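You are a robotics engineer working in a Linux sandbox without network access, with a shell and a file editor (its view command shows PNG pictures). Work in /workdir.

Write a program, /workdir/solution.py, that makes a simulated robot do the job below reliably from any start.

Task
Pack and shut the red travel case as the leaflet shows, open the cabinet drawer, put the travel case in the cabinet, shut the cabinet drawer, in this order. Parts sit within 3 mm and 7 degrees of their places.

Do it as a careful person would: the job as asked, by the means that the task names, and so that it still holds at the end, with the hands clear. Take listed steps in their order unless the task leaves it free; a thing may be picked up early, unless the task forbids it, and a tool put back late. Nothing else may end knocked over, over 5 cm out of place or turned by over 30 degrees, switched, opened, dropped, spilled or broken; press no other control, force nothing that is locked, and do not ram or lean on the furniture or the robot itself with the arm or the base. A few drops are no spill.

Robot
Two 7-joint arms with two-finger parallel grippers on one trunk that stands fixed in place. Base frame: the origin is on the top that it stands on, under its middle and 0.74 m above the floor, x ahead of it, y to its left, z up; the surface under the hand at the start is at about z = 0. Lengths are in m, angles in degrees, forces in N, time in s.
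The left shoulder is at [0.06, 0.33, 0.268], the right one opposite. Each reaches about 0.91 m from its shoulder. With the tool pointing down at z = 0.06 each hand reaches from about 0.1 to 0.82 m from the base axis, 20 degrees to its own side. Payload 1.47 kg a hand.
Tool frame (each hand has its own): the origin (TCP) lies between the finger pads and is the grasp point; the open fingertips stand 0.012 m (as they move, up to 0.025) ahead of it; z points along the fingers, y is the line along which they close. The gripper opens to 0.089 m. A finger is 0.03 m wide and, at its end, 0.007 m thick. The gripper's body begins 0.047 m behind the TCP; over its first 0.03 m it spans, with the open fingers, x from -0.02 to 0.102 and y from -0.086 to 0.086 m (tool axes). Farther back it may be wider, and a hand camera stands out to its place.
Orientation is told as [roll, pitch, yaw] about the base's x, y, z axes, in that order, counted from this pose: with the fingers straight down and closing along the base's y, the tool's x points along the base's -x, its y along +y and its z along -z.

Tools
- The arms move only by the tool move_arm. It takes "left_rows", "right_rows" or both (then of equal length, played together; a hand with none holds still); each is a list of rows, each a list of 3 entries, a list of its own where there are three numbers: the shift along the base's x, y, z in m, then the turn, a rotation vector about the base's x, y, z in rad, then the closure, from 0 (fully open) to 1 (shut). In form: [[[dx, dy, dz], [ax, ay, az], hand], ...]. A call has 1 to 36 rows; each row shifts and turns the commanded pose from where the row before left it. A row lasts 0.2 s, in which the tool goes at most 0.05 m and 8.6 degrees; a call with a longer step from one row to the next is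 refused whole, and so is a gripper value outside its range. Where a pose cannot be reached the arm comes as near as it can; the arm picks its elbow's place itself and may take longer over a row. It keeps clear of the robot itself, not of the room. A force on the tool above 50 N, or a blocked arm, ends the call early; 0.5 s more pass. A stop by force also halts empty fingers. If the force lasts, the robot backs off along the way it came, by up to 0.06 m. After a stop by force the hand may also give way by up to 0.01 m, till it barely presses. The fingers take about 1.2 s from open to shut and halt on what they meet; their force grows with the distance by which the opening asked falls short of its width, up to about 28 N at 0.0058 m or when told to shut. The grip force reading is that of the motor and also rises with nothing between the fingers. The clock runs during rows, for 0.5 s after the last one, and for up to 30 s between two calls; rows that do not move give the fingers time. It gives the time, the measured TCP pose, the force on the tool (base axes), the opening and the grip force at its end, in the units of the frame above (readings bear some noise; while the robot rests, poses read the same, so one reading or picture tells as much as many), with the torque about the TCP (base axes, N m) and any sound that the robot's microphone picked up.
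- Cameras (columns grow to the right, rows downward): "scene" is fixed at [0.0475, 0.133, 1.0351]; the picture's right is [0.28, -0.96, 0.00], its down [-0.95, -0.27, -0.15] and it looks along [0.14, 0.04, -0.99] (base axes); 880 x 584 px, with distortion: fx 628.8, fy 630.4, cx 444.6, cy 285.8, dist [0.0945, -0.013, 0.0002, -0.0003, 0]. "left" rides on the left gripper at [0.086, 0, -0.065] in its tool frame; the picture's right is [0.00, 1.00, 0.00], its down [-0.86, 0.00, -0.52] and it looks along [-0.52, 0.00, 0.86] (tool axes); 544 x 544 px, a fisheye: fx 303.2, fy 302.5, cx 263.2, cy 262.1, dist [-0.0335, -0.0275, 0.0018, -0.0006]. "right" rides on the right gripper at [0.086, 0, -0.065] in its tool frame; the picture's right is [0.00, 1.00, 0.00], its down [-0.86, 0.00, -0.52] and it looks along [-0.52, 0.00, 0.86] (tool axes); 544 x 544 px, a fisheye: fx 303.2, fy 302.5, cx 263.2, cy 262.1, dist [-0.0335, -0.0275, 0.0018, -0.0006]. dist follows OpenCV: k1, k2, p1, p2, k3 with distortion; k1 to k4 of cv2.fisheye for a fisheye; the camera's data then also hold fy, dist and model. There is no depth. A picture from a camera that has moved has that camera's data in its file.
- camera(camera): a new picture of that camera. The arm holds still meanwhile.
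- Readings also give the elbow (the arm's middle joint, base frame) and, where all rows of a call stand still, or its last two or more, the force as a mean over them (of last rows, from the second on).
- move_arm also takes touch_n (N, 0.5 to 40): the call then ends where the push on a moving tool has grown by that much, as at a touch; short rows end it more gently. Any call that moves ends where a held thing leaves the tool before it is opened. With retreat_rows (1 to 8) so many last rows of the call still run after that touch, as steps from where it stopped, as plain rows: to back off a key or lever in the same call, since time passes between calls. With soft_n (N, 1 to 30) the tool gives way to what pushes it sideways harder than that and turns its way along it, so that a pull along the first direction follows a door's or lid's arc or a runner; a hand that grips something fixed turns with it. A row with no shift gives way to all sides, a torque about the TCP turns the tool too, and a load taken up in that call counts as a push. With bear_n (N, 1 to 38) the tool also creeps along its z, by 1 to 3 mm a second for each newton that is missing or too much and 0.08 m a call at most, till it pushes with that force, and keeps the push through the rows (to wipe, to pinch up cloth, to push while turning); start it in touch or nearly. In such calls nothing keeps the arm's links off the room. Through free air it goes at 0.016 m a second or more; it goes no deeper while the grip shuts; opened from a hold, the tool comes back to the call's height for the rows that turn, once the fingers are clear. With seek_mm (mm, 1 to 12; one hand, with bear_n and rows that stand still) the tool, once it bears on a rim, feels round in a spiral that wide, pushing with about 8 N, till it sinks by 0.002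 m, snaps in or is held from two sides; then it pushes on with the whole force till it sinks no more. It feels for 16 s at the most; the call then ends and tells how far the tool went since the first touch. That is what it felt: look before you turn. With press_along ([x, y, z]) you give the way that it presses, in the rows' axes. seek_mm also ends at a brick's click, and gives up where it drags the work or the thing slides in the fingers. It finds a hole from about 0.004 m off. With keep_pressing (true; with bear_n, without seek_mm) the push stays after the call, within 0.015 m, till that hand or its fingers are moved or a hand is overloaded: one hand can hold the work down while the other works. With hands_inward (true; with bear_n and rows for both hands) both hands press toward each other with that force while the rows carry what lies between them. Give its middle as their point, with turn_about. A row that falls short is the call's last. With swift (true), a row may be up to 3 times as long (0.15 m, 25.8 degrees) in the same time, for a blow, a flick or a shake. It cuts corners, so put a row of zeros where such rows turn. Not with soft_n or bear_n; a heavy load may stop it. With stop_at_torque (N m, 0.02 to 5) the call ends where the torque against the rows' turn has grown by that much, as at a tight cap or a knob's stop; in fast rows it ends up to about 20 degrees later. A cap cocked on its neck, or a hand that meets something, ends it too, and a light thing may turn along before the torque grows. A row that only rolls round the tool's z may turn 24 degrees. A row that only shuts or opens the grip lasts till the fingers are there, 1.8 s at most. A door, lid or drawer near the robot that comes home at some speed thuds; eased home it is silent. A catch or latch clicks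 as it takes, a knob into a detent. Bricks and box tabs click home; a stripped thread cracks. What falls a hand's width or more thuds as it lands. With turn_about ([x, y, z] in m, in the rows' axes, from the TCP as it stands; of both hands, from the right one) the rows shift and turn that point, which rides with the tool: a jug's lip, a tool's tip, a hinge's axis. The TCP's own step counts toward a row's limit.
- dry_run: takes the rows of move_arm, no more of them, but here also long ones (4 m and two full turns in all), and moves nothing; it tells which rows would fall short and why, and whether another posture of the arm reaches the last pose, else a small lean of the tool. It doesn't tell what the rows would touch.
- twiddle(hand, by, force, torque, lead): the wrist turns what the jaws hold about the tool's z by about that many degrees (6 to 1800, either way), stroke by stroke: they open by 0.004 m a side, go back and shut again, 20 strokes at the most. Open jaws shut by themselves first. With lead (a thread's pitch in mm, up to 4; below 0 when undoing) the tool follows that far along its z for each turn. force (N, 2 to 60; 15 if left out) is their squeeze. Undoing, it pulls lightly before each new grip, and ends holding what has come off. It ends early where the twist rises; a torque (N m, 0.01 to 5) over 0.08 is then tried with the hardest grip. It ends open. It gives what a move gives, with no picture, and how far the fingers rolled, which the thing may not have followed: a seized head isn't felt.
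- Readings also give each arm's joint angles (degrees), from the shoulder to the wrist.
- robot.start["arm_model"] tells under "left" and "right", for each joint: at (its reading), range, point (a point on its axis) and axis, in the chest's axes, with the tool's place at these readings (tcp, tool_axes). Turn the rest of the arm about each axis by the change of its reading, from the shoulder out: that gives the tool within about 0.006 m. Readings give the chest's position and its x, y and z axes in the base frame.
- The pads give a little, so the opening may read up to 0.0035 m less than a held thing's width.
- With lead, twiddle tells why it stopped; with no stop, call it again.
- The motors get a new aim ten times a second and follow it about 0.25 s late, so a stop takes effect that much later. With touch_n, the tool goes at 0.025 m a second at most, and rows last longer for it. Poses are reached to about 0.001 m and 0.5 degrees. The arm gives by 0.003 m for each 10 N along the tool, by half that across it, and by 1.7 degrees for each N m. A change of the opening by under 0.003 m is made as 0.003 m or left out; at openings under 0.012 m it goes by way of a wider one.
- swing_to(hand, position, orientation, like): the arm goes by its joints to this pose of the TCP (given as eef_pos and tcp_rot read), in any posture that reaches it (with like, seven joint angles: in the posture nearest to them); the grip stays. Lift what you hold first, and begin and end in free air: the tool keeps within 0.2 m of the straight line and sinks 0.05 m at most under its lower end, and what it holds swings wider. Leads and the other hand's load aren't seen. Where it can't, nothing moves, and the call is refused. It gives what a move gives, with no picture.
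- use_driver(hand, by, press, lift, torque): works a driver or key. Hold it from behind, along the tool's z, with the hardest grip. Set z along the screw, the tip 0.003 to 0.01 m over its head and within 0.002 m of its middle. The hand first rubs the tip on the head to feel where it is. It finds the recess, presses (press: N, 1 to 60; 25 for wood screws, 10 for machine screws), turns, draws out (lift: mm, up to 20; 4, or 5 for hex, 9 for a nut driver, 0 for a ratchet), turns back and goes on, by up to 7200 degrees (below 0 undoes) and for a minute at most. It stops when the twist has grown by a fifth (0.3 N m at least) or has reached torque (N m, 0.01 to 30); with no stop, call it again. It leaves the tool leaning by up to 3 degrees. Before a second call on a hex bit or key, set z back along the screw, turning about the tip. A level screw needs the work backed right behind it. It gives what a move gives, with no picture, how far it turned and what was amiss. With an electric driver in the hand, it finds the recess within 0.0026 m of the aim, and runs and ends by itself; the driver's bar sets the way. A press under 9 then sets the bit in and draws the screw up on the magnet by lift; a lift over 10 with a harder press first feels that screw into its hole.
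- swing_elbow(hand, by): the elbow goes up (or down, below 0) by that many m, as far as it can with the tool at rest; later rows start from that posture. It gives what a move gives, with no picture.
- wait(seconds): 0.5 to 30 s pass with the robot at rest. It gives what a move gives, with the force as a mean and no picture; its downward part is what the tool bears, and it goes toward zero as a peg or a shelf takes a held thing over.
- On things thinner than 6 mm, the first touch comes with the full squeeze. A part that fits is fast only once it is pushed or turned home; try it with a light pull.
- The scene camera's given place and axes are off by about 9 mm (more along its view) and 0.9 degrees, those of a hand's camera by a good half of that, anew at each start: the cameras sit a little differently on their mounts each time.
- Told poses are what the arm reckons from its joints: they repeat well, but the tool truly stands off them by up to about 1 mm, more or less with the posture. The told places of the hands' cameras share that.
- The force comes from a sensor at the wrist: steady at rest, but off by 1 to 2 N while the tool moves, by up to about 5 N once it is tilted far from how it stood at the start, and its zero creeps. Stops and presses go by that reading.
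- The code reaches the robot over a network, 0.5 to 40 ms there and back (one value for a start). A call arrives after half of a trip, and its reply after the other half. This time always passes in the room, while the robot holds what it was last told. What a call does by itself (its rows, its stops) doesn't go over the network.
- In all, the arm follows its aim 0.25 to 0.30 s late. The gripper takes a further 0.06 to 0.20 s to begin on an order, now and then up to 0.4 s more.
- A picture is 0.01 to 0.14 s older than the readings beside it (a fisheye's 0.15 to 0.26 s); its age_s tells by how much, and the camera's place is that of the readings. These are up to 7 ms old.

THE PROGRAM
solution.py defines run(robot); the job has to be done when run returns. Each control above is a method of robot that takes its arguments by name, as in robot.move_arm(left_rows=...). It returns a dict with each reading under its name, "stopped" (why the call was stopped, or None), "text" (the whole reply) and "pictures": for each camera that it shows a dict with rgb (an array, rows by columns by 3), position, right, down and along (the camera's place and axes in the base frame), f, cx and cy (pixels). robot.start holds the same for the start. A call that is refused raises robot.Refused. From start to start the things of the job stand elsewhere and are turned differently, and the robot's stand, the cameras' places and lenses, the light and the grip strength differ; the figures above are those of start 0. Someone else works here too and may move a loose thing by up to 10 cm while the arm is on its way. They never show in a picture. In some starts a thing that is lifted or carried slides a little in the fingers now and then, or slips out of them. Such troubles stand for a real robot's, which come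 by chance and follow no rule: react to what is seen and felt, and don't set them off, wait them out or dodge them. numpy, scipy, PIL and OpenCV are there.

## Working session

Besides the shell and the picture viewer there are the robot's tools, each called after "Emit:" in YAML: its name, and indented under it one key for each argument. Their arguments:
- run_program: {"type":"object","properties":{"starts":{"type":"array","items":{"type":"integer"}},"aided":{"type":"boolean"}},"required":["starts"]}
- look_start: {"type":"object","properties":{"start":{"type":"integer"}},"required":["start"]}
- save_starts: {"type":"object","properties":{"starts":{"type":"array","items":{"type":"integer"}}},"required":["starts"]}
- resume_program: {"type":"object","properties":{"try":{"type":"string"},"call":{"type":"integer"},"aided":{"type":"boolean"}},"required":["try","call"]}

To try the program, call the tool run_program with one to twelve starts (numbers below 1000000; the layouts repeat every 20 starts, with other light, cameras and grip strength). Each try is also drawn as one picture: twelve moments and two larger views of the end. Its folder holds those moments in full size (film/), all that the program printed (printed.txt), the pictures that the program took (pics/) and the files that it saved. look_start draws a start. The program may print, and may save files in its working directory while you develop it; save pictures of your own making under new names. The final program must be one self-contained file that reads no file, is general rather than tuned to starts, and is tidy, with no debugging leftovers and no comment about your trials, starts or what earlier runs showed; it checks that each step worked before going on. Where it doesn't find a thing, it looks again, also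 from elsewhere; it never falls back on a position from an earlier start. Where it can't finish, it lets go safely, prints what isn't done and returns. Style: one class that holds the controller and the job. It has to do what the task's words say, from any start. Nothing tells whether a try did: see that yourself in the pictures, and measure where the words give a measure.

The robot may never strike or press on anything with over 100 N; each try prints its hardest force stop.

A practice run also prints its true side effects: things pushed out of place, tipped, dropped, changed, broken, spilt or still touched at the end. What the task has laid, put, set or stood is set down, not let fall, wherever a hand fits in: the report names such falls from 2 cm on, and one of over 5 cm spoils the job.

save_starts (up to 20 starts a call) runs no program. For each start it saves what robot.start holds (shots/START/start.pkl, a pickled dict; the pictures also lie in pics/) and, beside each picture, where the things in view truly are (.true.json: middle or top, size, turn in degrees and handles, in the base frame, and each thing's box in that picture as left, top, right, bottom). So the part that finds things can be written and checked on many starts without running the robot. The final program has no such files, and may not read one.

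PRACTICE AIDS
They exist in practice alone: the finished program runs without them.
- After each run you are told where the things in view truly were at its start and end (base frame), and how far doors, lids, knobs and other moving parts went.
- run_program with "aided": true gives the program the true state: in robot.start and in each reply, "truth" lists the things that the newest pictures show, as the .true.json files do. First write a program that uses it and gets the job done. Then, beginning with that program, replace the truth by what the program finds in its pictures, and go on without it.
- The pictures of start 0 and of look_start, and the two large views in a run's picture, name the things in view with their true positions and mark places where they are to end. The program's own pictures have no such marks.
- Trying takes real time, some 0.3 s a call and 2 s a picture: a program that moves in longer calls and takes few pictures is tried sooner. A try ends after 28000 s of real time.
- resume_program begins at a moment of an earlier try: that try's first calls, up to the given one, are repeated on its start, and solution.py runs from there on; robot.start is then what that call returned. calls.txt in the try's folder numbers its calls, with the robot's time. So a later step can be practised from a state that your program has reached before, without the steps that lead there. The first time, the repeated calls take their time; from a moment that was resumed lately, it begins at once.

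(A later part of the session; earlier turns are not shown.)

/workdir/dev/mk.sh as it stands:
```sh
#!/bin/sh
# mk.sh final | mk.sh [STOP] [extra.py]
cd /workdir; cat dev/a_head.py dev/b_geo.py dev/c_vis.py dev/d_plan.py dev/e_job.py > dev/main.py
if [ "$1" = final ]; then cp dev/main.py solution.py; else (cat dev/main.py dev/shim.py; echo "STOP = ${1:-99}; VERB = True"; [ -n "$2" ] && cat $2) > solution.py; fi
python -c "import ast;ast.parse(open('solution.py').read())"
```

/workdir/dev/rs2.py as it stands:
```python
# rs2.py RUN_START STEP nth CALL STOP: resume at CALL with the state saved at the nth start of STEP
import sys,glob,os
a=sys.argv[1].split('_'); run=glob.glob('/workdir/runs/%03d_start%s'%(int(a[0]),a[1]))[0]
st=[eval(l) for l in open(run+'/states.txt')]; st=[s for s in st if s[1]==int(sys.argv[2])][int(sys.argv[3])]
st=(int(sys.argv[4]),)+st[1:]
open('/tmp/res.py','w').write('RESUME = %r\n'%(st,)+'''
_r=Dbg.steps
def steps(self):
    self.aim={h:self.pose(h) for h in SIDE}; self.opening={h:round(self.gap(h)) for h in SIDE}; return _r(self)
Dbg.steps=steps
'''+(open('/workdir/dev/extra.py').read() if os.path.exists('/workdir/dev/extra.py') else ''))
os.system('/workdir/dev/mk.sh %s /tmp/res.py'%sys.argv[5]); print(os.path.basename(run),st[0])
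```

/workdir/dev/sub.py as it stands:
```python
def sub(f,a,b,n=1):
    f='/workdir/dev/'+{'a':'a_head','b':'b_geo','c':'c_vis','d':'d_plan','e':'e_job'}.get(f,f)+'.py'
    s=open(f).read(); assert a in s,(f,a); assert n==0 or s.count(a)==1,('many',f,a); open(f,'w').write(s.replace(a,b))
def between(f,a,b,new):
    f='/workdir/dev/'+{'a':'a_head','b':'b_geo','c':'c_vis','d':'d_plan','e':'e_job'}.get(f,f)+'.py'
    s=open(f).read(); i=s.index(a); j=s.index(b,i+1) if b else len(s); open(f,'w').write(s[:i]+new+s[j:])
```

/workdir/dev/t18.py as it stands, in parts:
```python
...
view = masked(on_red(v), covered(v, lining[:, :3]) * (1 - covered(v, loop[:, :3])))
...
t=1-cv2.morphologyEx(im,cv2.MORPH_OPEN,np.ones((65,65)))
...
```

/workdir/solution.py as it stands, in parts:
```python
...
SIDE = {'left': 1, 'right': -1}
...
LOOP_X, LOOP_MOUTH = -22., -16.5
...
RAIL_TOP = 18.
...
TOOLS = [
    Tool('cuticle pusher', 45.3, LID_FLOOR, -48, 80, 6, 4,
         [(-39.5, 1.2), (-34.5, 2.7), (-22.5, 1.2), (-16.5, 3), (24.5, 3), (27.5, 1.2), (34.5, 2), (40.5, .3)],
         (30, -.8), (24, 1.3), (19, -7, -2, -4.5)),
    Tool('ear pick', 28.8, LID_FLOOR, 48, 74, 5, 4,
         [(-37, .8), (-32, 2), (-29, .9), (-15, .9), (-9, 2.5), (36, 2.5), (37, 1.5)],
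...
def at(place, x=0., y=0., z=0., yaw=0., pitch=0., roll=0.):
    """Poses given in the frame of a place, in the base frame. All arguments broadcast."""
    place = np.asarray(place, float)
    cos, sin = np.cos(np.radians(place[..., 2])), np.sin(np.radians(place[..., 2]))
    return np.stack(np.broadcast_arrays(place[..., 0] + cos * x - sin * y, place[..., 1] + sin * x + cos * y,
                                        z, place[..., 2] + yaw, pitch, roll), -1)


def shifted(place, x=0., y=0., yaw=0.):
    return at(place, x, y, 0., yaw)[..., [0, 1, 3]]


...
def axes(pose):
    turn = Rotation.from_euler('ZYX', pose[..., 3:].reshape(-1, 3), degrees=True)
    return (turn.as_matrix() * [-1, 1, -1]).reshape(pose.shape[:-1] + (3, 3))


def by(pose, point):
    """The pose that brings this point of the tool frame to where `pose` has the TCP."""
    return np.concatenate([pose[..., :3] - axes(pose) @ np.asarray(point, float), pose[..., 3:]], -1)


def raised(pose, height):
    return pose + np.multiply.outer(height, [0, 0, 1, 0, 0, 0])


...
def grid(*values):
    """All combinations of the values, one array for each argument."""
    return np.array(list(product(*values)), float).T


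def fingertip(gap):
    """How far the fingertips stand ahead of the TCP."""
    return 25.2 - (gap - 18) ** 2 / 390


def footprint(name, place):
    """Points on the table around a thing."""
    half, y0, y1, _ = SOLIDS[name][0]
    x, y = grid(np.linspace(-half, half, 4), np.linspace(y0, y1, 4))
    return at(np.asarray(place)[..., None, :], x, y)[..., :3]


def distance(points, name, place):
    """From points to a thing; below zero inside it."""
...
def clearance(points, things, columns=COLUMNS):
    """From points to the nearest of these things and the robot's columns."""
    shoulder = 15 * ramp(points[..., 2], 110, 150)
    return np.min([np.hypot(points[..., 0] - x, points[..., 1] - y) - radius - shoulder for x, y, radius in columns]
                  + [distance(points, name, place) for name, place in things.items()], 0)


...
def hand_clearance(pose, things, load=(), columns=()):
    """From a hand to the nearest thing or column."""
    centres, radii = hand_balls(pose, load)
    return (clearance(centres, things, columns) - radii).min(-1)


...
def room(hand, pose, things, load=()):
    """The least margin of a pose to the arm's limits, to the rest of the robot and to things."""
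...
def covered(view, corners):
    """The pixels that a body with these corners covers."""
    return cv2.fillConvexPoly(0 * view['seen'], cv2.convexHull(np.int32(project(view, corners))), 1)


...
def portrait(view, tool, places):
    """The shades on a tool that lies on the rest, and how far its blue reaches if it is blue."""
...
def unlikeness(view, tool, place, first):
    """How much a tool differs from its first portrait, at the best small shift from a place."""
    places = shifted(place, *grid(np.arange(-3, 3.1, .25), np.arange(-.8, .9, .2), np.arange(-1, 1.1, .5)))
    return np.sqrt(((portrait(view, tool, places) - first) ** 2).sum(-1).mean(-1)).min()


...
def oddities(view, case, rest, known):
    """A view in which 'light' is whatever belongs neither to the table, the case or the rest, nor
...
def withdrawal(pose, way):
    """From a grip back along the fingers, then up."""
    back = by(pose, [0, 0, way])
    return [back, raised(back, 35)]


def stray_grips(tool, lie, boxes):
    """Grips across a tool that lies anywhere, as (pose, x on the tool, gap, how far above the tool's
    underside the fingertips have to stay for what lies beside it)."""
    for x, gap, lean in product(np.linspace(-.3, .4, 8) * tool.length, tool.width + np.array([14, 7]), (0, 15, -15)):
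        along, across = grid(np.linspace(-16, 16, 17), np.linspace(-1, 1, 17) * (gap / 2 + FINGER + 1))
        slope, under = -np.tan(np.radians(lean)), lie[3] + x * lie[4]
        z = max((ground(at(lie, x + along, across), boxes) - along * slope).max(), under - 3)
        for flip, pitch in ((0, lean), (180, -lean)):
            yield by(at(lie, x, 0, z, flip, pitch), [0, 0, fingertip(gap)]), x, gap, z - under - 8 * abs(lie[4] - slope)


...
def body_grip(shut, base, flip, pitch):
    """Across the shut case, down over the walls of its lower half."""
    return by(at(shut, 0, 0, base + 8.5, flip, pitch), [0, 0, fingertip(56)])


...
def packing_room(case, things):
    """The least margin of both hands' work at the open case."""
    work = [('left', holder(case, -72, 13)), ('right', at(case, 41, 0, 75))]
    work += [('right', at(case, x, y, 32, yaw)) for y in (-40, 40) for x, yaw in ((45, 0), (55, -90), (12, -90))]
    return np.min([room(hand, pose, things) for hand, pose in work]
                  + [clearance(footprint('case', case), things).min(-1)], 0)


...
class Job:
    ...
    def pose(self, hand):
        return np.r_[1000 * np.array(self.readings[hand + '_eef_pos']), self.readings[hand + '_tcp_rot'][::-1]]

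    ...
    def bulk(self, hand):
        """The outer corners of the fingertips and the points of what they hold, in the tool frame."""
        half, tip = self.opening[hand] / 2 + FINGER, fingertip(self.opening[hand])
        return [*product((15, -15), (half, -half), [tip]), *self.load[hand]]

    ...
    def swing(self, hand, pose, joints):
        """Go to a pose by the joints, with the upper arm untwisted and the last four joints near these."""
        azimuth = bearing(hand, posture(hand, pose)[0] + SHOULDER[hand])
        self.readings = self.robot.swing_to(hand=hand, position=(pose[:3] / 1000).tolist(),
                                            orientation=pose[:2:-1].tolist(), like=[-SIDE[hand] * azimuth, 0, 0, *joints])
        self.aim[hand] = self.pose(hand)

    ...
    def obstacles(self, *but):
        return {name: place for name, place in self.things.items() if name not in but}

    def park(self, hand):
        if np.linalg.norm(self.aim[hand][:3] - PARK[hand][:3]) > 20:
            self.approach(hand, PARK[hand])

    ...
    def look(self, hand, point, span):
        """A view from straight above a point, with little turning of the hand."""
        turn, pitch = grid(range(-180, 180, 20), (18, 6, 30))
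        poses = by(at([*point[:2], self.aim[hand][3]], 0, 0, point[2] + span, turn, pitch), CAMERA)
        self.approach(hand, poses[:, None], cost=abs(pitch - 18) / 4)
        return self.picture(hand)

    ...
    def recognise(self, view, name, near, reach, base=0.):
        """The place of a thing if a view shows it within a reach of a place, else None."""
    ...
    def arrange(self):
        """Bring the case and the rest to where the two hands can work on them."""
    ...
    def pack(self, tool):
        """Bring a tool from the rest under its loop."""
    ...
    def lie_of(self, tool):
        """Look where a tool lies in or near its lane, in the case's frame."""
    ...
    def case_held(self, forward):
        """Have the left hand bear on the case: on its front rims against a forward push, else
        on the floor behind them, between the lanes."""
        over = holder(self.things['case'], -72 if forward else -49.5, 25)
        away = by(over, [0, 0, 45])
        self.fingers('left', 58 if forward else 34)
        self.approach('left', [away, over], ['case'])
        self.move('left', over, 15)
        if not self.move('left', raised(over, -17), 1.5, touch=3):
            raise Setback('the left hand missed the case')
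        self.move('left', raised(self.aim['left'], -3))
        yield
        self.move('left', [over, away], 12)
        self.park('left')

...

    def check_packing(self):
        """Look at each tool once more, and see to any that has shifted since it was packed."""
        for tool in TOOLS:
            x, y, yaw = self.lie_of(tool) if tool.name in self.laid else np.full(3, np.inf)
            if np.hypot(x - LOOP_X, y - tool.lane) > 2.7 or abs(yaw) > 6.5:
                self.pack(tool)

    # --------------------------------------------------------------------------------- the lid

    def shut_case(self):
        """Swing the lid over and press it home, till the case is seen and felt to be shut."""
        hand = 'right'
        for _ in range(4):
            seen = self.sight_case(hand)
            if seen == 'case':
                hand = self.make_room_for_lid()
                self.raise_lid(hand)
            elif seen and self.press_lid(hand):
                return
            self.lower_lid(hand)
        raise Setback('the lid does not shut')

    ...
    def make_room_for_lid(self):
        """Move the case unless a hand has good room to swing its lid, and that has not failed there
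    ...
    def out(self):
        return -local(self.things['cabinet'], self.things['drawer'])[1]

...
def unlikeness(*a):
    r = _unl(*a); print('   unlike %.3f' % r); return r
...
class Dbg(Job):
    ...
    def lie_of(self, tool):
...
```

```bash
cd /workdir && python - <<'E'
exec(open('dev/sub.py').read())
sub('e',"raised(over, -17), 1.5, touch=3)","raised(over, -19), 1.5, touch=3)")
between('e','    def check_packing(self):','    # ---','''    def check_packing(self):
        """Look at each tool once more, and see to any that has shifted since it was packed."""
        for tool in TOOLS:
            x, y, yaw = self.lie_of(tool) if tool.name in self.laid else np.full(3, np.inf)
            if np.hypot(x - LOOP_X, y - tool.lane) > 2.7 or abs(yaw) > 6.5:
                if packing_room(self.things['case'], self.obstacles('case')) < 0:
                    self.arrange()
                self.pack(tool)
        self.lost.clear()

''')
sub('e','''            if seen == 'case':
                hand = self.make_room_for_lid()''','''            if seen == 'case':
                if self.lost:
                    self.park('left')
                    self.check_packing()
                hand = self.make_room_for_lid()''')
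E
dev/mk.sh final; python - <<'E'
import re,ast
s=open('/workdir/solution.py').read(); t=ast.parse(s)
names=[n.name for n in ast.walk(t) if isinstance(n,ast.FunctionDef)]+[x.id for n in t.body if isinstance(n,ast.Assign) for tt in n.targets for x in ast.walk(tt) if isinstance(x,ast.Name)]
for n in names:
    if len(re.findall(r'\b'+n+r'\b',s))<2: print('unused',n)
for i,l in enumerate(s.split('\n'),1):
    if len(l)>119: print(i,len(l),l.strip())
print(len(s.split('\n')))
E
python -m pyflakes solution.py 2>&1 | head; python -m pycodestyle --version 2>&1 | head -1
```

```text
unused __init__
224 121 + [(rest, -40, 40, -100, 100, 0, 6)] + [(rest, x - 3, x + 3, -100, 100, 0, RAIL_TOP) for x in (-17.5, 17.5)])
354 126 view['seen'] *= 1 - covered(view, pose[:3] + [[x, side * y, z] for x in (-17, 17) for y, z in section] @ axes(pose).T)
416 120 parts += [(2 * image - seen, weight * inside), (image, -weight * around)] if rim else [(image, weight * inside)]
589 120 yield by(at(lie, x, 0, z, flip, pitch), [0, 0, fingertip(gap)]), x, gap, z - under - 8 * abs(lie[4] - slope)
669 120 margins = np.minimum.accumulate(np.min([room(hand, poses, things), room(hand, withdrawal(poses, 45)[1], things),
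795 122 orientation=pose[:2:-1].tolist(), like=[-SIDE[hand] * azimuth, 0, 0, *joints])
810 137 rise = max(60 - max(hand_clearance(pose, self.things, self.bulk(hand)), 20), min(4 * abs(joints[2]) - 130, 300) - pose[2], 0)
1033 126 passing = np.maximum([distance(path, 'rest', place).min(-1) for place in rests], distance(path, 'rest', rest).min(-1))
1137 121 unlike = unlikeness(view, tool, place, self.portraits.setdefault(tool.name, portrait(view, tool, place)))
1202 126 views = [oddities(self.look('right', [*shifted(centre + [0, 0, turn], span / 4)[:2], 0], span), case, rest, known)
1243 124 free = np.minimum(clearance(footprint('shut case', places), self.things).min(-1), room('right', poses, self.things))
1323 120 loop = at(case, *grid((-27.5, -16), (tool.lane - 9, tool.lane + 9), (tool.floor, tool.floor + tool.height + 2)))
1537 123 cabinet = self.recognise(view, 'cabinet' if self.out() > 30 else 'shut cabinet', self.things['cabinet'], reach)
1627 120 here, there = body_grip(self.things['shut case'], base, flip, pitch), body_grip(goal, floor, flip + turn, pitch)
1702
python3.13: No module named pyflakes
python3.13: No module named pycodestyle
```

```bash
cd /workdir && python - <<'E'
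exec(open('dev/sub.py').read())
sub('b',"""            + [(rest, -40, 40, -100, 100, 0, 6)] + [(rest, x - 3, x + 3, -100, 100, 0, RAIL_TOP) for x in (-17.5, 17.5)])""",
"""            + [(rest, -40, 40, -100, 100, 0, 6)]
            + [(rest, x - 3, x + 3, -100, 100, 0, RAIL_TOP) for x in (-17.5, 17.5)])""")
sub('c',"""        view['seen'] *= 1 - covered(view, pose[:3] + [[x, side * y, z] for x in (-17, 17) for y, z in section] @ axes(pose).T)
""","""        finger = [[x, side * y, z] for x in (-17, 17) for y, z in section]
        view['seen'] *= 1 - covered(view, pose[:3] + finger @ axes(pose).T)
""")
sub('c',"""        parts += [(2 * image - seen, weight * inside), (image, -weight * around)] if rim else [(image, weight * inside)]
""","""        if rim:
            parts += [(2 * image - seen, weight * inside), (image, -weight * around)]
        else:
            parts += [(image, weight * inside)]
""")
sub('d',"""        for flip, pitch in ((0, lean), (180, -lean)):
            yield by(at(lie, x, 0, z, flip, pitch), [0, 0, fingertip(gap)]), x, gap, z - under - 8 * abs(lie[4] - slope)
""","""        above = z - under - 8 * abs(lie[4] - slope)
        for flip, pitch in ((0, lean), (180, -lean)):
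            yield by(at(lie, x, 0, z, flip, pitch), [0, 0, fingertip(gap)]), x, gap, above
""")
sub('d',"""        margins = np.minimum.accumulate(np.min([room(hand, poses, things), room(hand, withdrawal(poses, 45)[1], things),
                                                np.where(stops < least, -1, 30)], 0))
""","""        margins = np.minimum(room(hand, poses, things), room(hand, withdrawal(poses, 45)[1], things))
        margins = np.minimum.accumulate(np.minimum(margins, np.where(stops < least, -1, 30)))
""")
sub('e',"""        self.readings = self.robot.swing_to(hand=hand, position=(pose[:3] / 1000).tolist(),
                                            orientation=pose[:2:-1].tolist(), like=[-SIDE[hand] * azimuth, 0, 0, *joints])
""","""        self.readings = self.robot.swing_to(hand=hand, like=[-SIDE[hand] * azimuth, 0, 0, *joints],
                                            position=(pose[:3] / 1000).tolist(), orientation=pose[:2:-1].tolist())
""")
sub('e',"""            rise = max(60 - max(hand_clearance(pose, self.things, self.bulk(hand)), 20), min(4 * abs(joints[2]) - 130, 300) - pose[2], 0)
""","""            free = max(hand_clearance(pose, self.things, self.bulk(hand)), 20)
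            rise = max(60 - free, min(4 * abs(joints[2]) - 130, 300) - pose[2], 0)
""")
sub('e',"""        passing = np.maximum([distance(path, 'rest', place).min(-1) for place in rests], distance(path, 'rest', rest).min(-1))
""","""        passing = np.maximum([distance(path, 'rest', place).min(-1) for place in rests],
                             distance(path, 'rest', rest).min(-1))
""")
sub('e',"""                unlike = unlikeness(view, tool, place, self.portraits.setdefault(tool.name, portrait(view, tool, place)))
""","""                first = self.portraits.setdefault(tool.name, portrait(view, tool, place))
                unlike = unlikeness(view, tool, place, first)
""")
sub('e',"""            views = [oddities(self.look('right', [*shifted(centre + [0, 0, turn], span / 4)[:2], 0], span), case, rest, known)
                     for turn in (0, 120, 240)]
""","""            points = [at(centre + [0, 0, turn], span / 4)[:3] for turn in (0, 120, 240)]
            views = [oddities(self.look('right', point, span), case, rest, known) for point in points]
""")
sub('e',"""        free = np.minimum(clearance(footprint('shut case', places), self.things).min(-1), room('right', poses, self.things))
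""","""        free = np.minimum(clearance(footprint('shut case', places), self.things).min(-1),
                          room('right', poses, self.things))
""")
sub('e',"""        loop = at(case, *grid((-27.5, -16), (tool.lane - 9, tool.lane + 9), (tool.floor, tool.floor + tool.height + 2)))
""","""        loop = at(case, *grid((-27.5, -16), tool.lane + np.array([-9, 9]), (tool.floor, tool.floor + tool.height + 2)))
""")
sub('e',"""            cabinet = self.recognise(view, 'cabinet' if self.out() > 30 else 'shut cabinet', self.things['cabinet'], reach)
""","""            state = 'cabinet' if self.out() > 30 else 'shut cabinet'
            cabinet = self.recognise(view, state, self.things['cabinet'], reach)
""")
sub('e',"""        here, there = body_grip(self.things['shut case'], base, flip, pitch), body_grip(goal, floor, flip + turn, pitch)
""","""        here = body_grip(self.things['shut case'], base, flip, pitch)
        there = body_grip(goal, floor, flip + turn, pitch)
""")
E
dev/mk.sh final; awk 'length>119{print FILENAME, FNR, length}' solution.py; dev/mk.sh
```

```text
(no output)
```

Emit:
run_program:
  starts: [81,82,84,87,89,90,91,96,100,103,105,108]
  aided: true

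```text
start 81: the program ran to its end; ended at 1147 s after 741 calls; force stops 0; side effects: none; picture: runs/083_start81/film.png
truly, at the start (base frame, m): travel case middle [0.329, -0.061, 0.007], turned -35.0 degrees; knurled cuticle pusher middle [0.241, -0.252, 0.02], turned -59.0 degrees; brass ear pick middle [0.323, -0.203, 0.02], turned -59.0 degrees; pocket nail file middle [0.268, -0.235, 0.02], turned -59.0 degrees; fingernail clipper middle [0.213, -0.268, 0.021], turned -59.0 degrees; slant tweezers middle [0.351, -0.186, 0.021], turned -59.0 degrees; toenail clipper middle [0.296, -0.219, 0.022], turned -59.0 degrees; cabinet drawer middle [0.328, 0.252, 0.034], slid to 0.0 (shut 0.0, open 0.135); one drawer cabinet middle [0.356, 0.257, 0.046], turned -81.0 degrees; knurled cuticle pusher elastic middle [0.353, 0.013, 0.009], slid to -0.0 (shut 0.0, open 0.004); brass ear pick elastic middle [0.343, -0.001, 0.009], slid to -0.0 (shut 0.0, open 0.004); tool rest middle [0.282, -0.227, 0.009], turned -59.0 degrees; travel case lid middle [0.361, -0.013, 0.004], turned to 180.0 degrees (shut 0.0, open 180.0); pocket nail file elastic middle [0.334, -0.014, 0.009], slid to -0.0 (shut 0.0, open 0.004); toenail clipper elastic middle [0.302, -0.061, 0.008], slid to -0.0 (shut 0.0, open 0.004); manicure leaflet middle [0.589, -0.24, 0.133], turned -81.0 degrees
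truly, at the end (base frame, m): cabinet drawer middle [0.348, 0.258, 0.034], slid to 0.0 (shut 0.0, open 0.135)
truly, parts that move: cabinet drawer slides from 0 (shut) to 135 (open) mm: 0 at the start, 0 to 132.1 on the way, 0 at the end; knurled cuticle pusher elastic slides from 0 (shut) to 4 (open) mm: -0 at the start, -0 to 0.3 on the way, 0.3 at the end; brass ear pick elastic slides from 0 (shut) to 4 (open) mm: -0 at the start, -0 to 0.3 on the way, 0.3 at the end; travel case lid turns from 0 (shut) to 180 (open) degrees: 180 at the start, -0 to 181 on the way, -0 at the end; pocket nail file elastic slides from 0 (shut) to 4 (open) mm: -0 at the start, -0 to 0.3 on the way, 0.3 at the end; toenail clipper elastic slides from 0 (shut) to 4 (open) mm: -0 at the start, -0 to 0.5 on the way, 0.4 at the end; slant tweezers elastic slides from 0 (shut) to 4 (open) mm: -0 at the start, -0 to 0.5 on the way, 0.4 at the end; fingernail clipper elastic slides from 0 (shut) to 4 (open) mm: -0 at the start, -0 to 0.4 on the way, 0.3 at the end
Done.

start 82: the program ran to its end; ended at 1366 s after 889 calls; force stops 0; side effects: none; picture: runs/083_start82/film.png
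truly, at the start (base frame, m): travel case middle [0.295, 0.043, 0.007], turned 86.0 degrees; knurled cuticle pusher middle [0.264, -0.227, 0.02], turned -81.0 degrees; brass ear pick middle [0.359, -0.212, 0.02], turned -81.0 degrees; pocket nail file middle [0.296, -0.222, 0.02], turned -81.0 degrees; fingernail clipper middle [0.233, -0.232, 0.021], turned -81.0 degrees; slant tweezers middle [0.391, -0.206, 0.021], turned -81.0 degrees; toenail clipper middle [0.327, -0.217, 0.022], turned -81.0 degrees; cabinet drawer middle [0.37, 0.321, 0.034], slid to 0.0 (shut 0.0, open 0.135); one drawer cabinet middle [0.396, 0.309, 0.046], turned -115.0 degrees; manicure leaflet middle [0.611, -0.136, 0.133], turned -90.0 degrees; toenail clipper elastic middle [0.309, 0.02, 0.008], slid to -0.0 (shut 0.0, open 0.004); slant tweezers elastic middle [0.292, 0.021, 0.007], slid to -0.0 (shut 0.0, open 0.004); tool rest middle [0.312, -0.219, 0.009], turned -81.0 degrees; fingernail clipper elastic middle [0.276, 0.022, 0.007], slid to -0.0 (shut 0.0, open 0.004); pocket nail file elastic middle [0.252, 0.024, 0.009], slid to -0.0 (shut 0.0, open 0.004); brass ear pick elastic middle [0.236, 0.025, 0.009], slid to -0.0 (shut 0.0, open 0.004)
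truly, at the end (base frame, m): cabinet drawer middle [0.37, 0.321, 0.034], slid to -0.0 (shut 0.0, open 0.135); one drawer cabinet middle [0.396, 0.309, 0.046], turned -115.0 degrees
truly, parts that move: cabinet drawer slides from 0 (shut) to 135 (open) mm: 0 at the start, 0 to 135 on the way, -0 at the end; toenail clipper elastic slides from 0 (shut) to 4 (open) mm: -0 at the start, -0 to 0.4 on the way, 0.3 at the end; slant tweezers elastic slides from 0 (shut) to 4 (open) mm: -0 at the start, -0 to 0.5 on the way, 0.4 at the end; fingernail clipper elastic slides from 0 (shut) to 4 (open) mm: -0 at the start, -0 to 0.5 on the way, 0.4 at the end; pocket nail file elastic slides from 0 (shut) to 4 (open) mm: -0 at the start, -0 to 0.3 on the way, 0.3 at the end; brass ear pick elastic slides from 0 (shut) to 4 (open) mm: -0 at the start, -0 to 0.3 on the way, 0.3 at the end; knurled cuticle pusher elastic slides from 0 (shut) to 4 (open) mm: -0 at the start, -0 to 0.3 on the way, 0.3 at the end; travel case lid turns from 0 (shut) to 180 (open) degrees: 180 at the start, -0 to 181 on the way, -0 at the end
pack the tweezers: the tweezers is not in the hand as it should be
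Done.

start 84: the program ran to its end; ended at 1073 s after 750 calls; force stops 0; side effects: none; picture: runs/083_start84/film.png
truly, at the start (base frame, m): travel case middle [0.203, 0.089, 0.007], turned -26.0 degrees; knurled cuticle pusher middle [0.253, -0.087, 0.02], turned -111.0 degrees; brass ear pick middle [0.343, -0.121, 0.02], turned -111.0 degrees; pocket nail file middle [0.283, -0.098, 0.02], turned -111.0 degrees; fingernail clipper middle [0.223, -0.076, 0.021], turned -111.0 degrees; slant tweezers middle [0.373, -0.132, 0.021], turned -111.0 degrees; toenail clipper middle [0.313, -0.11, 0.022], turned -111.0 degrees; cabinet drawer middle [0.438, 0.335, 0.034], slid to 0.0 (shut 0.0, open 0.135); one drawer cabinet middle [0.463, 0.321, 0.046], turned -120.0 degrees; manicure leaflet middle [0.553, -0.102, 0.133], turned -82.0 degrees; tool rest middle [0.298, -0.104, 0.009], turned -111.0 degrees; travel case lid middle [0.229, 0.141, 0.004], turned to 180.0 degrees (shut 0.0, open 180.0); pocket nail file elastic middle [0.202, 0.136, 0.009], slid to -0.0 (shut 0.0, open 0.004); fingernail clipper elastic middle [0.191, 0.114, 0.007], slid to -0.0 (shut 0.0, open 0.004); brass ear pick elastic middle [0.209, 0.151, 0.009], slid to -0.0 (shut 0.0, open 0.004); slant tweezers elastic middle [0.184, 0.099, 0.007], slid to -0.0 (shut 0.0, open 0.004)
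truly, at the end (base frame, m): cabinet drawer middle [0.438, 0.335, 0.034], slid to 0.0 (shut 0.0, open 0.135)
truly, parts that move: cabinet drawer slides from 0 (shut) to 135 (open) mm: 0 at the start, 0 to 135 on the way, 0 at the end; travel case lid turns from 0 (shut) to 180 (open) degrees: 180 at the start, -0 to 181 on the way, -0 at the end; pocket nail file elastic slides from 0 (shut) to 4 (open) mm: -0 at the start, -0 to 0.3 on the way, 0.3 at the end; fingernail clipper elastic slides from 0 (shut) to 4 (open) mm: -0 at the start, -0 to 0.5 on the way, 0.4 at the end; brass ear pick elastic slides from 0 (shut) to 4 (open) mm: -0 at the start, -0 to 0.3 on the way, 0.3 at the end; slant tweezers elastic slides from 0 (shut) to 4 (open) mm: -0 at the start, -0 to 0.5 on the way, 0.4 at the end; toenail clipper elastic slides from 0 (shut) to 4 (open) mm: -0 at the start, -0 to 0.5 on the way, 0.4 at the end; knurled cuticle pusher elastic slides from 0 (shut) to 4 (open) mm: -0 at the start, -0 to 0.3 on the way, 0.3 at the end
pack the ear pick: the right arm stopped: stopped in row 4 (right hand): the held thing left the tool; the commanded pose is now the measured one
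Done.

start 87: the program ran to its end; ended at 1366 s after 850 calls; force stops 0; side effects: none; picture: runs/083_start87/film.png
truly, at the start (base frame, m): travel case middle [0.251, -0.046, 0.007], turned 84.0 degrees; knurled cuticle pusher middle [0.113, -0.184, 0.02], turned -89.0 degrees; brass ear pick middle [0.209, -0.183, 0.02], turned -89.0 degrees; pocket nail file middle [0.145, -0.184, 0.02], turned -89.0 degrees; fingernail clipper middle [0.081, -0.185, 0.021], turned -89.0 degrees; slant tweezers middle [0.241, -0.182, 0.021], turned -89.0 degrees; toenail clipper middle [0.177, -0.183, 0.022], turned -89.0 degrees; cabinet drawer middle [0.331, 0.279, 0.034], slid to 0.0 (shut 0.0, open 0.135); one drawer cabinet middle [0.358, 0.287, 0.046], turned -72.0 degrees; manicure leaflet middle [0.542, -0.181, 0.133], turned -81.0 degrees; toenail clipper elastic middle [0.264, -0.069, 0.008], slid to -0.0 (shut 0.0, open 0.004); slant tweezers elastic middle [0.248, -0.068, 0.007], slid to -0.0 (shut 0.0, open 0.004); fingernail clipper elastic middle [0.232, -0.066, 0.007], slid to -0.0 (shut 0.0, open 0.004); pocket nail file elastic middle [0.207, -0.064, 0.009], slid to -0.0 (shut 0.0, open 0.004); brass ear pick elastic middle [0.191, -0.062, 0.009], slid to -0.0 (shut 0.0, open 0.004); tool rest middle [0.161, -0.183, 0.009], turned -89.0 degrees
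truly, at the end (base frame, m): cabinet drawer middle [0.36, 0.29, 0.034], slid to 0.0 (shut 0.0, open 0.135); one drawer cabinet middle [0.387, 0.299, 0.046], turned -73.0 degrees
truly, parts that move: cabinet drawer slides from 0 (shut) to 135 (open) mm: 0 at the start, 0 to 132.8 on the way, 0 at the end; toenail clipper elastic slides from 0 (shut) to 4 (open) mm: -0 at the start, -0 to 0.5 on the way, 0.4 at the end; slant tweezers elastic slides from 0 (shut) to 4 (open) mm: -0 at the start, -0 to 0.5 on the way, 0.4 at the end; fingernail clipper elastic slides from 0 (shut) to 4 (open) mm: -0 at the start, -0 to 0.4 on the way, 0.2 at the end; pocket nail file elastic slides from 0 (shut) to 4 (open) mm: -0 at the start, -0 to 0.3 on the way, 0.3 at the end; brass ear pick elastic slides from 0 (shut) to 4 (open) mm: -0 at the start, -0 to 0.3 on the way, 0.3 at the end; knurled cuticle pusher elastic slides from 0 (shut) to 4 (open) mm: -0 at the start, -0 to 0.3 on the way, 0.3 at the end; travel case lid turns from 0 (shut) to 180 (open) degrees: 180 at the start, -0 to 181 on the way, -0 at the end
Done.

start 89: the program ran to its end; ended at 1067 s after 733 calls; force stops 0; side effects: none; picture: runs/083_start89/film.png
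truly, at the start (base frame, m): travel case middle [0.354, -0.166, 0.007], turned 95.0 degrees; knurled cuticle pusher middle [0.099, -0.192, 0.02], turned -90.0 degrees; brass ear pick middle [0.195, -0.192, 0.02], turned -90.0 degrees; pocket nail file middle [0.131, -0.192, 0.02], turned -90.0 degrees; fingernail clipper middle [0.067, -0.192, 0.021], turned -90.0 degrees; slant tweezers middle [0.227, -0.192, 0.021], turned -90.0 degrees; toenail clipper middle [0.163, -0.192, 0.022], turned -90.0 degrees; cabinet drawer middle [0.372, 0.206, 0.034], slid to 0.0 (shut 0.0, open 0.135); manicure leaflet middle [0.542, -0.197, 0.133], turned -87.0 degrees; one drawer cabinet middle [0.401, 0.209, 0.046], turned -84.0 degrees; toenail clipper elastic middle [0.371, -0.187, 0.008], slid to -0.0 (shut 0.0, open 0.004); slant tweezers elastic middle [0.355, -0.188, 0.007], slid to -0.0 (shut 0.0, open 0.004); fingernail clipper elastic middle [0.339, -0.19, 0.007], slid to -0.0 (shut 0.0, open 0.004); pocket nail file elastic middle [0.315, -0.192, 0.009], slid to -0.0 (shut 0.0, open 0.004); brass ear pick elastic middle [0.298, -0.194, 0.009], slid to -0.0 (shut 0.0, open 0.004); knurled cuticle pusher elastic middle [0.282, -0.195, 0.009], slid to -0.0 (shut 0.0, open 0.004)
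truly, at the end (base frame, m): cabinet drawer middle [0.372, 0.206, 0.034], slid to -0.0 (shut 0.0, open 0.135)
truly, parts that move: cabinet drawer slides from 0 (shut) to 135 (open) mm: 0 at the start, 0 to 135 on the way, -0 at the end; toenail clipper elastic slides from 0 (shut) to 4 (open) mm: -0 at the start, -0 to 0.5 on the way, 0.4 at the end; slant tweezers elastic slides from 0 (shut) to 4 (open) mm: -0 at the start, -0 to 0.5 on the way, 0.4 at the end; fingernail clipper elastic slides from 0 (shut) to 4 (open) mm: -0 at the start, -0 to 0.5 on the way, 0.4 at the end; pocket nail file elastic slides from 0 (shut) to 4 (open) mm: -0 at the start, -0 to 0.3 on the way, 0.3 at the end; brass ear pick elastic slides from 0 (shut) to 4 (open) mm: -0 at the start, -0 to 0.3 on the way, 0.3 at the end; knurled cuticle pusher elastic slides from 0 (shut) to 4 (open) mm: -0 at the start, -0 to 0.3 on the way, 0.3 at the end; travel case lid turns from 0 (shut) to 180 (open) degrees: 180 at the start, -0 to 181 on the way, -0 at the end
Done.

start 90: the program ran to its end; ended at 1164 s after 759 calls; force stops 0; side effects: none; picture: runs/083_start90/film.png
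truly, at the start (base frame, m): travel case middle [0.414, -0.084, 0.007], turned 6.0 degrees; knurled cuticle pusher middle [0.348, -0.182, 0.02], turned -95.0 degrees; brass ear pick middle [0.444, -0.191, 0.02], turned -95.0 degrees; pocket nail file middle [0.38, -0.185, 0.02], turned -95.0 degrees; fingernail clipper middle [0.317, -0.179, 0.021], turned -95.0 degrees; slant tweezers middle [0.476, -0.194, 0.021], turned -95.0 degrees; toenail clipper middle [0.412, -0.188, 0.022], turned -95.0 degrees; cabinet drawer middle [0.378, 0.232, 0.034], slid to 0.0 (shut 0.0, open 0.135); one drawer cabinet middle [0.407, 0.232, 0.046], turned -90.0 degrees; tool rest middle [0.396, -0.186, 0.009], turned -95.0 degrees; toenail clipper elastic middle [0.394, -0.102, 0.008], slid to -0.0 (shut 0.0, open 0.004); slant tweezers elastic middle [0.392, -0.085, 0.007], slid to -0.0 (shut 0.0, open 0.004); manicure leaflet middle [0.632, -0.146, 0.133], turned -92.0 degrees; fingernail clipper elastic middle [0.39, -0.069, 0.007], slid to -0.0 (shut 0.0, open 0.004); pocket nail file elastic middle [0.388, -0.045, 0.009], slid to -0.0 (shut 0.0, open 0.004); brass ear pick elastic middle [0.386, -0.029, 0.009], slid to -0.0 (shut 0.0, open 0.004)
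truly, at the end (base frame, m): cabinet drawer middle [0.378, 0.232, 0.034], slid to 0.0 (shut 0.0, open 0.135)
truly, parts that move: cabinet drawer slides from 0 (shut) to 135 (open) mm: 0 at the start, 0 to 135 on the way, 0 at the end; toenail clipper elastic slides from 0 (shut) to 4 (open) mm: -0 at the start, -0 to 0.5 on the way, 0.4 at the end; slant tweezers elastic slides from 0 (shut) to 4 (open) mm: -0 at the start, -0 to 0.5 on the way, 0.4 at the end; fingernail clipper elastic slides from 0 (shut) to 4 (open) mm: -0 at the start, -0 to 0.5 on the way, 0.4 at the end; pocket nail file elastic slides from 0 (shut) to 4 (open) mm: -0 at the start, -0 to 1.5 on the way, 0.3 at the end; brass ear pick elastic slides from 0 (shut) to 4 (open) mm: -0 at the start, -0 to 0.3 on the way, 0.3 at the end; knurled cuticle pusher elastic slides from 0 (shut) to 4 (open) mm: -0 at the start, -0 to 0.3 on the way, 0.3 at the end; travel case lid turns from 0 (shut) to 180 (open) degrees: 180 at the start, -0 to 181 on the way, -0 at the end
pack the tweezers: the tweezers is not in the hand as it should be
Done.

start 91: the program ran to its end; ended at 1091 s after 719 calls; force stops 0; side effects: none; picture: runs/083_start91/film.png
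truly, at the start (base frame, m): travel case middle [0.321, -0.062, 0.007], turned -41.0 degrees; knurled cuticle pusher middle [0.181, -0.222, 0.02], turned -96.0 degrees; brass ear pick middle [0.276, -0.232, 0.02], turned -96.0 degrees; pocket nail file middle [0.213, -0.225, 0.02], turned -96.0 degrees; fingernail clipper middle [0.149, -0.219, 0.021], turned -96.0 degrees; slant tweezers middle [0.308, -0.235, 0.021], turned -96.0 degrees; toenail clipper middle [0.244, -0.228, 0.022], turned -96.0 degrees; cabinet drawer middle [0.384, 0.248, 0.034], slid to 0.0 (shut 0.0, open 0.135); manicure leaflet middle [0.581, -0.174, 0.133], turned -79.0 degrees; one drawer cabinet middle [0.411, 0.256, 0.046], turned -73.0 degrees; knurled cuticle pusher elastic middle [0.353, 0.009, 0.009], slid to -0.0 (shut 0.0, open 0.004); brass ear pick elastic middle [0.342, -0.004, 0.009], slid to -0.0 (shut 0.0, open 0.004); travel case lid middle [0.359, -0.018, 0.004], turned to 180.0 degrees (shut 0.0, open 180.0); pocket nail file elastic middle [0.332, -0.016, 0.009], slid to -0.0 (shut 0.0, open 0.004); fingernail clipper elastic middle [0.316, -0.035, 0.007], slid to -0.0 (shut 0.0, open 0.004); slant tweezers elastic middle [0.305, -0.047, 0.007], slid to -0.0 (shut 0.0, open 0.004)
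truly, at the end (base frame, m): cabinet drawer middle [0.384, 0.248, 0.034], slid to -0.0 (shut 0.0, open 0.135)
truly, parts that move: cabinet drawer slides from 0 (shut) to 135 (open) mm: 0 at the start, 0 to 135 on the way, -0 at the end; knurled cuticle pusher elastic slides from 0 (shut) to 4 (open) mm: -0 at the start, -0 to 0.3 on the way, 0.3 at the end; brass ear pick elastic slides from 0 (shut) to 4 (open) mm: -0 at the start, -0 to 0.3 on the way, 0.3 at the end; travel case lid turns from 0 (shut) to 180 (open) degrees: 180 at the start, -0 to 181 on the way, -0 at the end; pocket nail file elastic slides from 0 (shut) to 4 (open) mm: -0 at the start, -0 to 0.3 on the way, 0.3 at the end; fingernail clipper elastic slides from 0 (shut) to 4 (open) mm: -0 at the start, -0 to 0.4 on the way, 0.3 at the end; slant tweezers elastic slides from 0 (shut) to 4 (open) mm: -0 at the start, -0 to 0.5 on the way, 0.4 at the end; toenail clipper elastic slides from 0 (shut) to 4 (open) mm: -0 at the start, -0 to 0.5 on the way, 0.4 at the end
Done.

start 96: the program ran to its end; ended at 1228 s after 800 calls; force stops 0; side effects: none; picture: runs/083_start96/film.png
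truly, at the start (base frame, m): travel case middle [0.315, -0.022, 0.007], turned -14.0 degrees; knurled cuticle pusher middle [0.183, -0.248, 0.02], turned -58.0 degrees; brass ear pick middle [0.264, -0.197, 0.02], turned -58.0 degrees; pocket nail file middle [0.21, -0.231, 0.02], turned -58.0 degrees; fingernail clipper middle [0.155, -0.264, 0.021], turned -58.0 degrees; slant tweezers middle [0.291, -0.18, 0.021], turned -58.0 degrees; toenail clipper middle [0.237, -0.214, 0.022], turned -58.0 degrees; cabinet drawer middle [0.319, 0.276, 0.034], slid to 0.0 (shut 0.0, open 0.135); manicure leaflet middle [0.583, -0.108, 0.133], turned -88.0 degrees; one drawer cabinet middle [0.346, 0.285, 0.046], turned -71.0 degrees; knurled cuticle pusher elastic middle [0.311, 0.055, 0.009], slid to -0.0 (shut 0.0, open 0.004); brass ear pick elastic middle [0.308, 0.039, 0.009], slid to -0.0 (shut 0.0, open 0.004); travel case lid middle [0.329, 0.034, 0.004], turned to 180.0 degrees (shut 0.0, open 180.0); pocket nail file elastic middle [0.304, 0.023, 0.009], slid to -0.0 (shut 0.0, open 0.004); tool rest middle [0.223, -0.222, 0.009], turned -58.0 degrees; fingernail clipper elastic middle [0.298, -0.001, 0.007], slid to -0.0 (shut 0.0, open 0.004)
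truly, at the end (base frame, m): cabinet drawer middle [0.352, 0.29, 0.034], slid to -0.0 (shut 0.0, open 0.135); one drawer cabinet middle [0.379, 0.3, 0.046], turned -69.0 degrees
truly, parts that move: cabinet drawer slides from 0 (shut) to 135 (open) mm: 0 at the start, 0 to 117.1 on the way, -0 at the end; knurled cuticle pusher elastic slides from 0 (shut) to 4 (open) mm: -0 at the start, -0 to 0.3 on the way, 0.3 at the end; brass ear pick elastic slides from 0 (shut) to 4 (open) mm: -0 at the start, -0 to 0.3 on the way, 0.3 at the end; travel case lid turns from 0 (shut) to 180 (open) degrees: 180 at the start, -0 to 181 on the way, -0 at the end; pocket nail file elastic slides from 0 (shut) to 4 (open) mm: -0 at the start, -0 to 0.3 on the way, 0.3 at the end; fingernail clipper elastic slides from 0 (shut) to 4 (open) mm: -0 at the start, -0 to 0.4 on the way, 0.3 at the end; slant tweezers elastic slides from 0 (shut) to 4 (open) mm: -0 at the start, -0 to 0.5 on the way, 0.4 at the end; toenail clipper elastic slides from 0 (shut) to 4 (open) mm: -0 at the start, -0 to 0.5 on the way, 0.4 at the end
Done.

start 100: the program ran to its end; ended at 1031 s after 694 calls; force stops 0; side effects: none; picture: runs/083_start100/film.png
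truly, at the start (base frame, m): travel case middle [0.162, 0.135, 0.007], turned 154.0 degrees; knurled cuticle pusher middle [0.143, -0.052, 0.02], turned -118.0 degrees; brass ear pick middle [0.228, -0.097, 0.02], turned -118.0 degrees; pocket nail file middle [0.172, -0.067, 0.02], turned -118.0 degrees; fingernail clipper middle [0.115, -0.037, 0.021], turned -118.0 degrees; slant tweezers middle [0.256, -0.112, 0.021], turned -118.0 degrees; toenail clipper middle [0.2, -0.082, 0.022], turned -118.0 degrees; cabinet drawer middle [0.366, 0.438, 0.034], slid to 0.0 (shut 0.0, open 0.135); manicure leaflet middle [0.57, 0.03, 0.133], turned -88.0 degrees; one drawer cabinet middle [0.394, 0.429, 0.046], turned -108.0 degrees; toenail clipper elastic middle [0.188, 0.139, 0.008], slid to -0.0 (shut 0.0, open 0.004); slant tweezers elastic middle [0.181, 0.124, 0.007], slid to -0.0 (shut 0.0, open 0.004); fingernail clipper elastic middle [0.174, 0.11, 0.007], slid to -0.0 (shut 0.0, open 0.004); tool rest middle [0.186, -0.074, 0.009], turned -118.0 degrees; pocket nail file elastic middle [0.163, 0.088, 0.009], slid to -0.0 (shut 0.0, open 0.004); brass ear pick elastic middle [0.156, 0.073, 0.009], slid to -0.0 (shut 0.0, open 0.004)
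truly, at the end (base frame, m): cabinet drawer middle [0.366, 0.438, 0.034], slid to 0.0001 (shut 0.0, open 0.135); one drawer cabinet middle [0.393, 0.429, 0.046], turned -107.0 degrees
truly, parts that move: cabinet drawer slides from 0 (shut) to 135 (open) mm: 0 at the start, 0 to 134.9 on the way, 0.1 at the end; toenail clipper elastic slides from 0 (shut) to 4 (open) mm: -0 at the start, -0 to 0.4 on the way, 0.3 at the end; slant tweezers elastic slides from 0 (shut) to 4 (open) mm: -0 at the start, -0 to 0.5 on the way, 0.4 at the end; fingernail clipper elastic slides from 0 (shut) to 4 (open) mm: -0 at the start, -0 to 0.4 on the way, 0.3 at the end; pocket nail file elastic slides from 0 (shut) to 4 (open) mm: -0 at the start, -0 to 0.3 on the way, 0.3 at the end; brass ear pick elastic slides from 0 (shut) to 4 (open) mm: -0 at the start, -0 to 0.3 on the way, 0.3 at the end; knurled cuticle pusher elastic slides from 0 (shut) to 4 (open) mm: -0 at the start, -0 to 0.3 on the way, 0.3 at the end; travel case lid turns from 0 (shut) to 180 (open) degrees: 180 at the start, -0 to 181 on the way, -0 at the end
Done.

start 103: the program ran to its end; ended at 1243 s after 837 calls; force stops 0; side effects: none; picture: runs/083_start103/film.png
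truly, at the start (base frame, m): travel case middle [0.315, 0.017, 0.007], turned 7.0 degrees; knurled cuticle pusher middle [0.314, -0.146, 0.02], turned -121.0 degrees; brass ear pick middle [0.396, -0.196, 0.02], turned -121.0 degrees; pocket nail file middle [0.341, -0.163, 0.02], turned -121.0 degrees; fingernail clipper middle [0.286, -0.129, 0.021], turned -121.0 degrees; slant tweezers middle [0.423, -0.213, 0.021], turned -121.0 degrees; toenail clipper middle [0.368, -0.179, 0.022], turned -121.0 degrees; cabinet drawer middle [0.47, 0.379, 0.034], slid to 0.0 (shut 0.0, open 0.135); manicure leaflet middle [0.603, -0.066, 0.133], turned -94.0 degrees; tool rest middle [0.355, -0.171, 0.009], turned -121.0 degrees; one drawer cabinet middle [0.499, 0.382, 0.046], turned -84.0 degrees; toenail clipper elastic middle [0.296, -0.001, 0.008], slid to -0.0 (shut 0.0, open 0.004); slant tweezers elastic middle [0.294, 0.016, 0.007], slid to -0.0 (shut 0.0, open 0.004); fingernail clipper elastic middle [0.292, 0.031, 0.007], slid to -0.0 (shut 0.0, open 0.004); pocket nail file elastic middle [0.289, 0.056, 0.009], slid to -0.0 (shut 0.0, open 0.004); travel case lid middle [0.309, 0.075, 0.004], turned to 180.0 degrees (shut 0.0, open 180.0)
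truly, at the end (base frame, m): travel case middle [0.466, 0.378, 0.03], turned -83.0 degrees; cabinet drawer middle [0.47, 0.379, 0.034], slid to -0.0 (shut 0.0, open 0.135); travel case lid middle [0.466, 0.378, 0.046], turned to -0.0 degrees (shut 0.0, open 180.0); one drawer cabinet middle [0.498, 0.382, 0.046], turned -84.0 degrees
truly, parts that move: cabinet drawer slides from 0 (shut) to 135 (open) mm: 0 at the start, 0 to 135 on the way, -0 at the end; toenail clipper elastic slides from 0 (shut) to 4 (open) mm: -0 at the start, -0 to 0.3 on the way, 0.2 at the end; slant tweezers elastic slides from 0 (shut) to 4 (open) mm: -0 at the start, -0 to 0.5 on the way, 0.4 at the end; fingernail clipper elastic slides from 0 (shut) to 4 (open) mm: -0 at the start, -0 to 0.4 on the way, 0.2 at the end; pocket nail file elastic slides from 0 (shut) to 4 (open) mm: -0 at the start, -0 to 0.3 on the way, 0.3 at the end; travel case lid turns from 0 (shut) to 180 (open) degrees: 180 at the start, -0 to 181 on the way, -0 at the end; knurled cuticle pusher elastic slides from 0 (shut) to 4 (open) mm: -0 at the start, -0 to 0.3 on the way, 0.3 at the end; brass ear pick elastic slides from 0 (shut) to 4 (open) mm: -0 at the start, -0 to 0.3 on the way, 0.3 at the end
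Done.

start 105: the program ran to its end; ended at 1171 s after 807 calls; force stops 0; side effects: none; picture: runs/083_start105/film.png
truly, at the start (base frame, m): travel case middle [0.358, -0.07, 0.007], turned 7.0 degrees; knurled cuticle pusher middle [0.301, -0.208, 0.02], turned -91.0 degrees; brass ear pick middle [0.397, -0.21, 0.02], turned -91.0 degrees; pocket nail file middle [0.333, -0.208, 0.02], turned -91.0 degrees; fingernail clipper middle [0.269, -0.207, 0.021], turned -91.0 degrees; slant tweezers middle [0.429, -0.21, 0.021], turned -91.0 degrees; toenail clipper middle [0.365, -0.209, 0.022], turned -91.0 degrees; cabinet drawer middle [0.425, 0.261, 0.034], slid to 0.0 (shut 0.0, open 0.135); tool rest middle [0.349, -0.209, 0.009], turned -91.0 degrees; toenail clipper elastic middle [0.338, -0.088, 0.008], slid to -0.0 (shut 0.0, open 0.004); manicure leaflet middle [0.656, -0.149, 0.133], turned -100.0 degrees; slant tweezers elastic middle [0.336, -0.072, 0.007], slid to -0.0 (shut 0.0, open 0.004); fingernail clipper elastic middle [0.334, -0.056, 0.007], slid to -0.0 (shut 0.0, open 0.004); pocket nail file elastic middle [0.331, -0.032, 0.009], slid to -0.0 (shut 0.0, open 0.004); one drawer cabinet middle [0.454, 0.26, 0.046], turned -93.0 degrees; travel case lid middle [0.35, -0.013, 0.004], turned to 180.0 degrees (shut 0.0, open 180.0)
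truly, at the end (base frame, m): cabinet drawer middle [0.424, 0.263, 0.034], slid to 0.0 (shut 0.0, open 0.135)
truly, parts that move: cabinet drawer slides from 0 (shut) to 135 (open) mm: 0 at the start, 0 to 135 on the way, 0 at the end; toenail clipper elastic slides from 0 (shut) to 4 (open) mm: -0 at the start, -0 to 0.5 on the way, 0.4 at the end; slant tweezers elastic slides from 0 (shut) to 4 (open) mm: -0 at the start, -0 to 0.5 on the way, 0.4 at the end; fingernail clipper elastic slides from 0 (shut) to 4 (open) mm: -0 at the start, -0 to 0.5 on the way, 0.3 at the end; pocket nail file elastic slides from 0 (shut) to 4 (open) mm: -0 at the start, -0 to 0.3 on the way, 0.3 at the end; travel case lid turns from 0 (shut) to 180 (open) degrees: 180 at the start, -0 to 181 on the way, -0 at the end; knurled cuticle pusher elastic slides from 0 (shut) to 4 (open) mm: -0 at the start, -0 to 0.3 on the way, 0.3 at the end; brass ear pick elastic slides from 0 (shut) to 4 (open) mm: -0 at the start, -0 to 0.3 on the way, 0.3 at the end
pack the toenail clipper: the right arm stopped: stopped in row 10 (right hand): the held thing left the tool; the commanded pose is now the measured one
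Done.

start 108: the program ran to its end; ended at 1269 s after 832 calls; force stops 0; side effects: none; picture: runs/083_start108/film.png
truly, at the start (base frame, m): travel case middle [0.304, -0.028, 0.007], turned -74.0 degrees; knurled cuticle pusher middle [0.235, -0.201, 0.02], turned -83.0 degrees; brass ear pick middle [0.33, -0.189, 0.02], turned -83.0 degrees; pocket nail file middle [0.266, -0.197, 0.02], turned -83.0 degrees; fingernail clipper middle [0.203, -0.205, 0.021], turned -83.0 degrees; slant tweezers middle [0.362, -0.185, 0.021], turned -83.0 degrees; toenail clipper middle [0.298, -0.193, 0.022], turned -83.0 degrees; cabinet drawer middle [0.401, 0.362, 0.034], slid to 0.0 (shut 0.0, open 0.135); manicure leaflet middle [0.534, -0.071, 0.133], turned -81.0 degrees; one drawer cabinet middle [0.429, 0.356, 0.046], turned -102.0 degrees; knurled cuticle pusher elastic middle [0.37, 0.013, 0.009], slid to -0.0 (shut 0.0, open 0.004); brass ear pick elastic middle [0.354, 0.009, 0.009], slid to -0.0 (shut 0.0, open 0.004); travel case lid middle [0.36, -0.012, 0.004], turned to 180.0 degrees (shut 0.0, open 180.0); pocket nail file elastic middle [0.338, 0.004, 0.009], slid to -0.0 (shut 0.0, open 0.004); fingernail clipper elastic middle [0.315, -0.002, 0.007], slid to -0.0 (shut 0.0, open 0.004); slant tweezers elastic middle [0.299, -0.006, 0.007], slid to -0.0 (shut 0.0, open 0.004)
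truly, at the end (base frame, m): cabinet drawer middle [0.4, 0.36, 0.034], slid to 0.0 (shut 0.0, open 0.135); one drawer cabinet middle [0.428, 0.354, 0.046], turned -101.0 degrees
truly, parts that move: cabinet drawer slides from 0 (shut) to 135 (open) mm: 0 at the start, 0 to 135 on the way, 0 at the end; knurled cuticle pusher elastic slides from 0 (shut) to 4 (open) mm: -0 at the start, -0 to 0.3 on the way, 0.3 at the end; brass ear pick elastic slides from 0 (shut) to 4 (open) mm: -0 at the start, -0 to 0.3 on the way, 0.3 at the end; travel case lid turns from 0 (shut) to 180 (open) degrees: 180 at the start, -0 to 181 on the way, -0 at the end; pocket nail file elastic slides from 0 (shut) to 4 (open) mm: -0 at the start, -0 to 0.3 on the way, 0.3 at the end; fingernail clipper elastic slides from 0 (shut) to 4 (open) mm: -0 at the start, -0 to 0.5 on the way, 0.4 at the end; slant tweezers elastic slides from 0 (shut) to 4 (open) mm: -0 at the start, -0 to 0.5 on the way, 0.4 at the end; toenail clipper elastic slides from 0 (shut) to 4 (open) mm: -0 at the start, -0 to 0.4 on the way, 0.3 at the end
Done.
```

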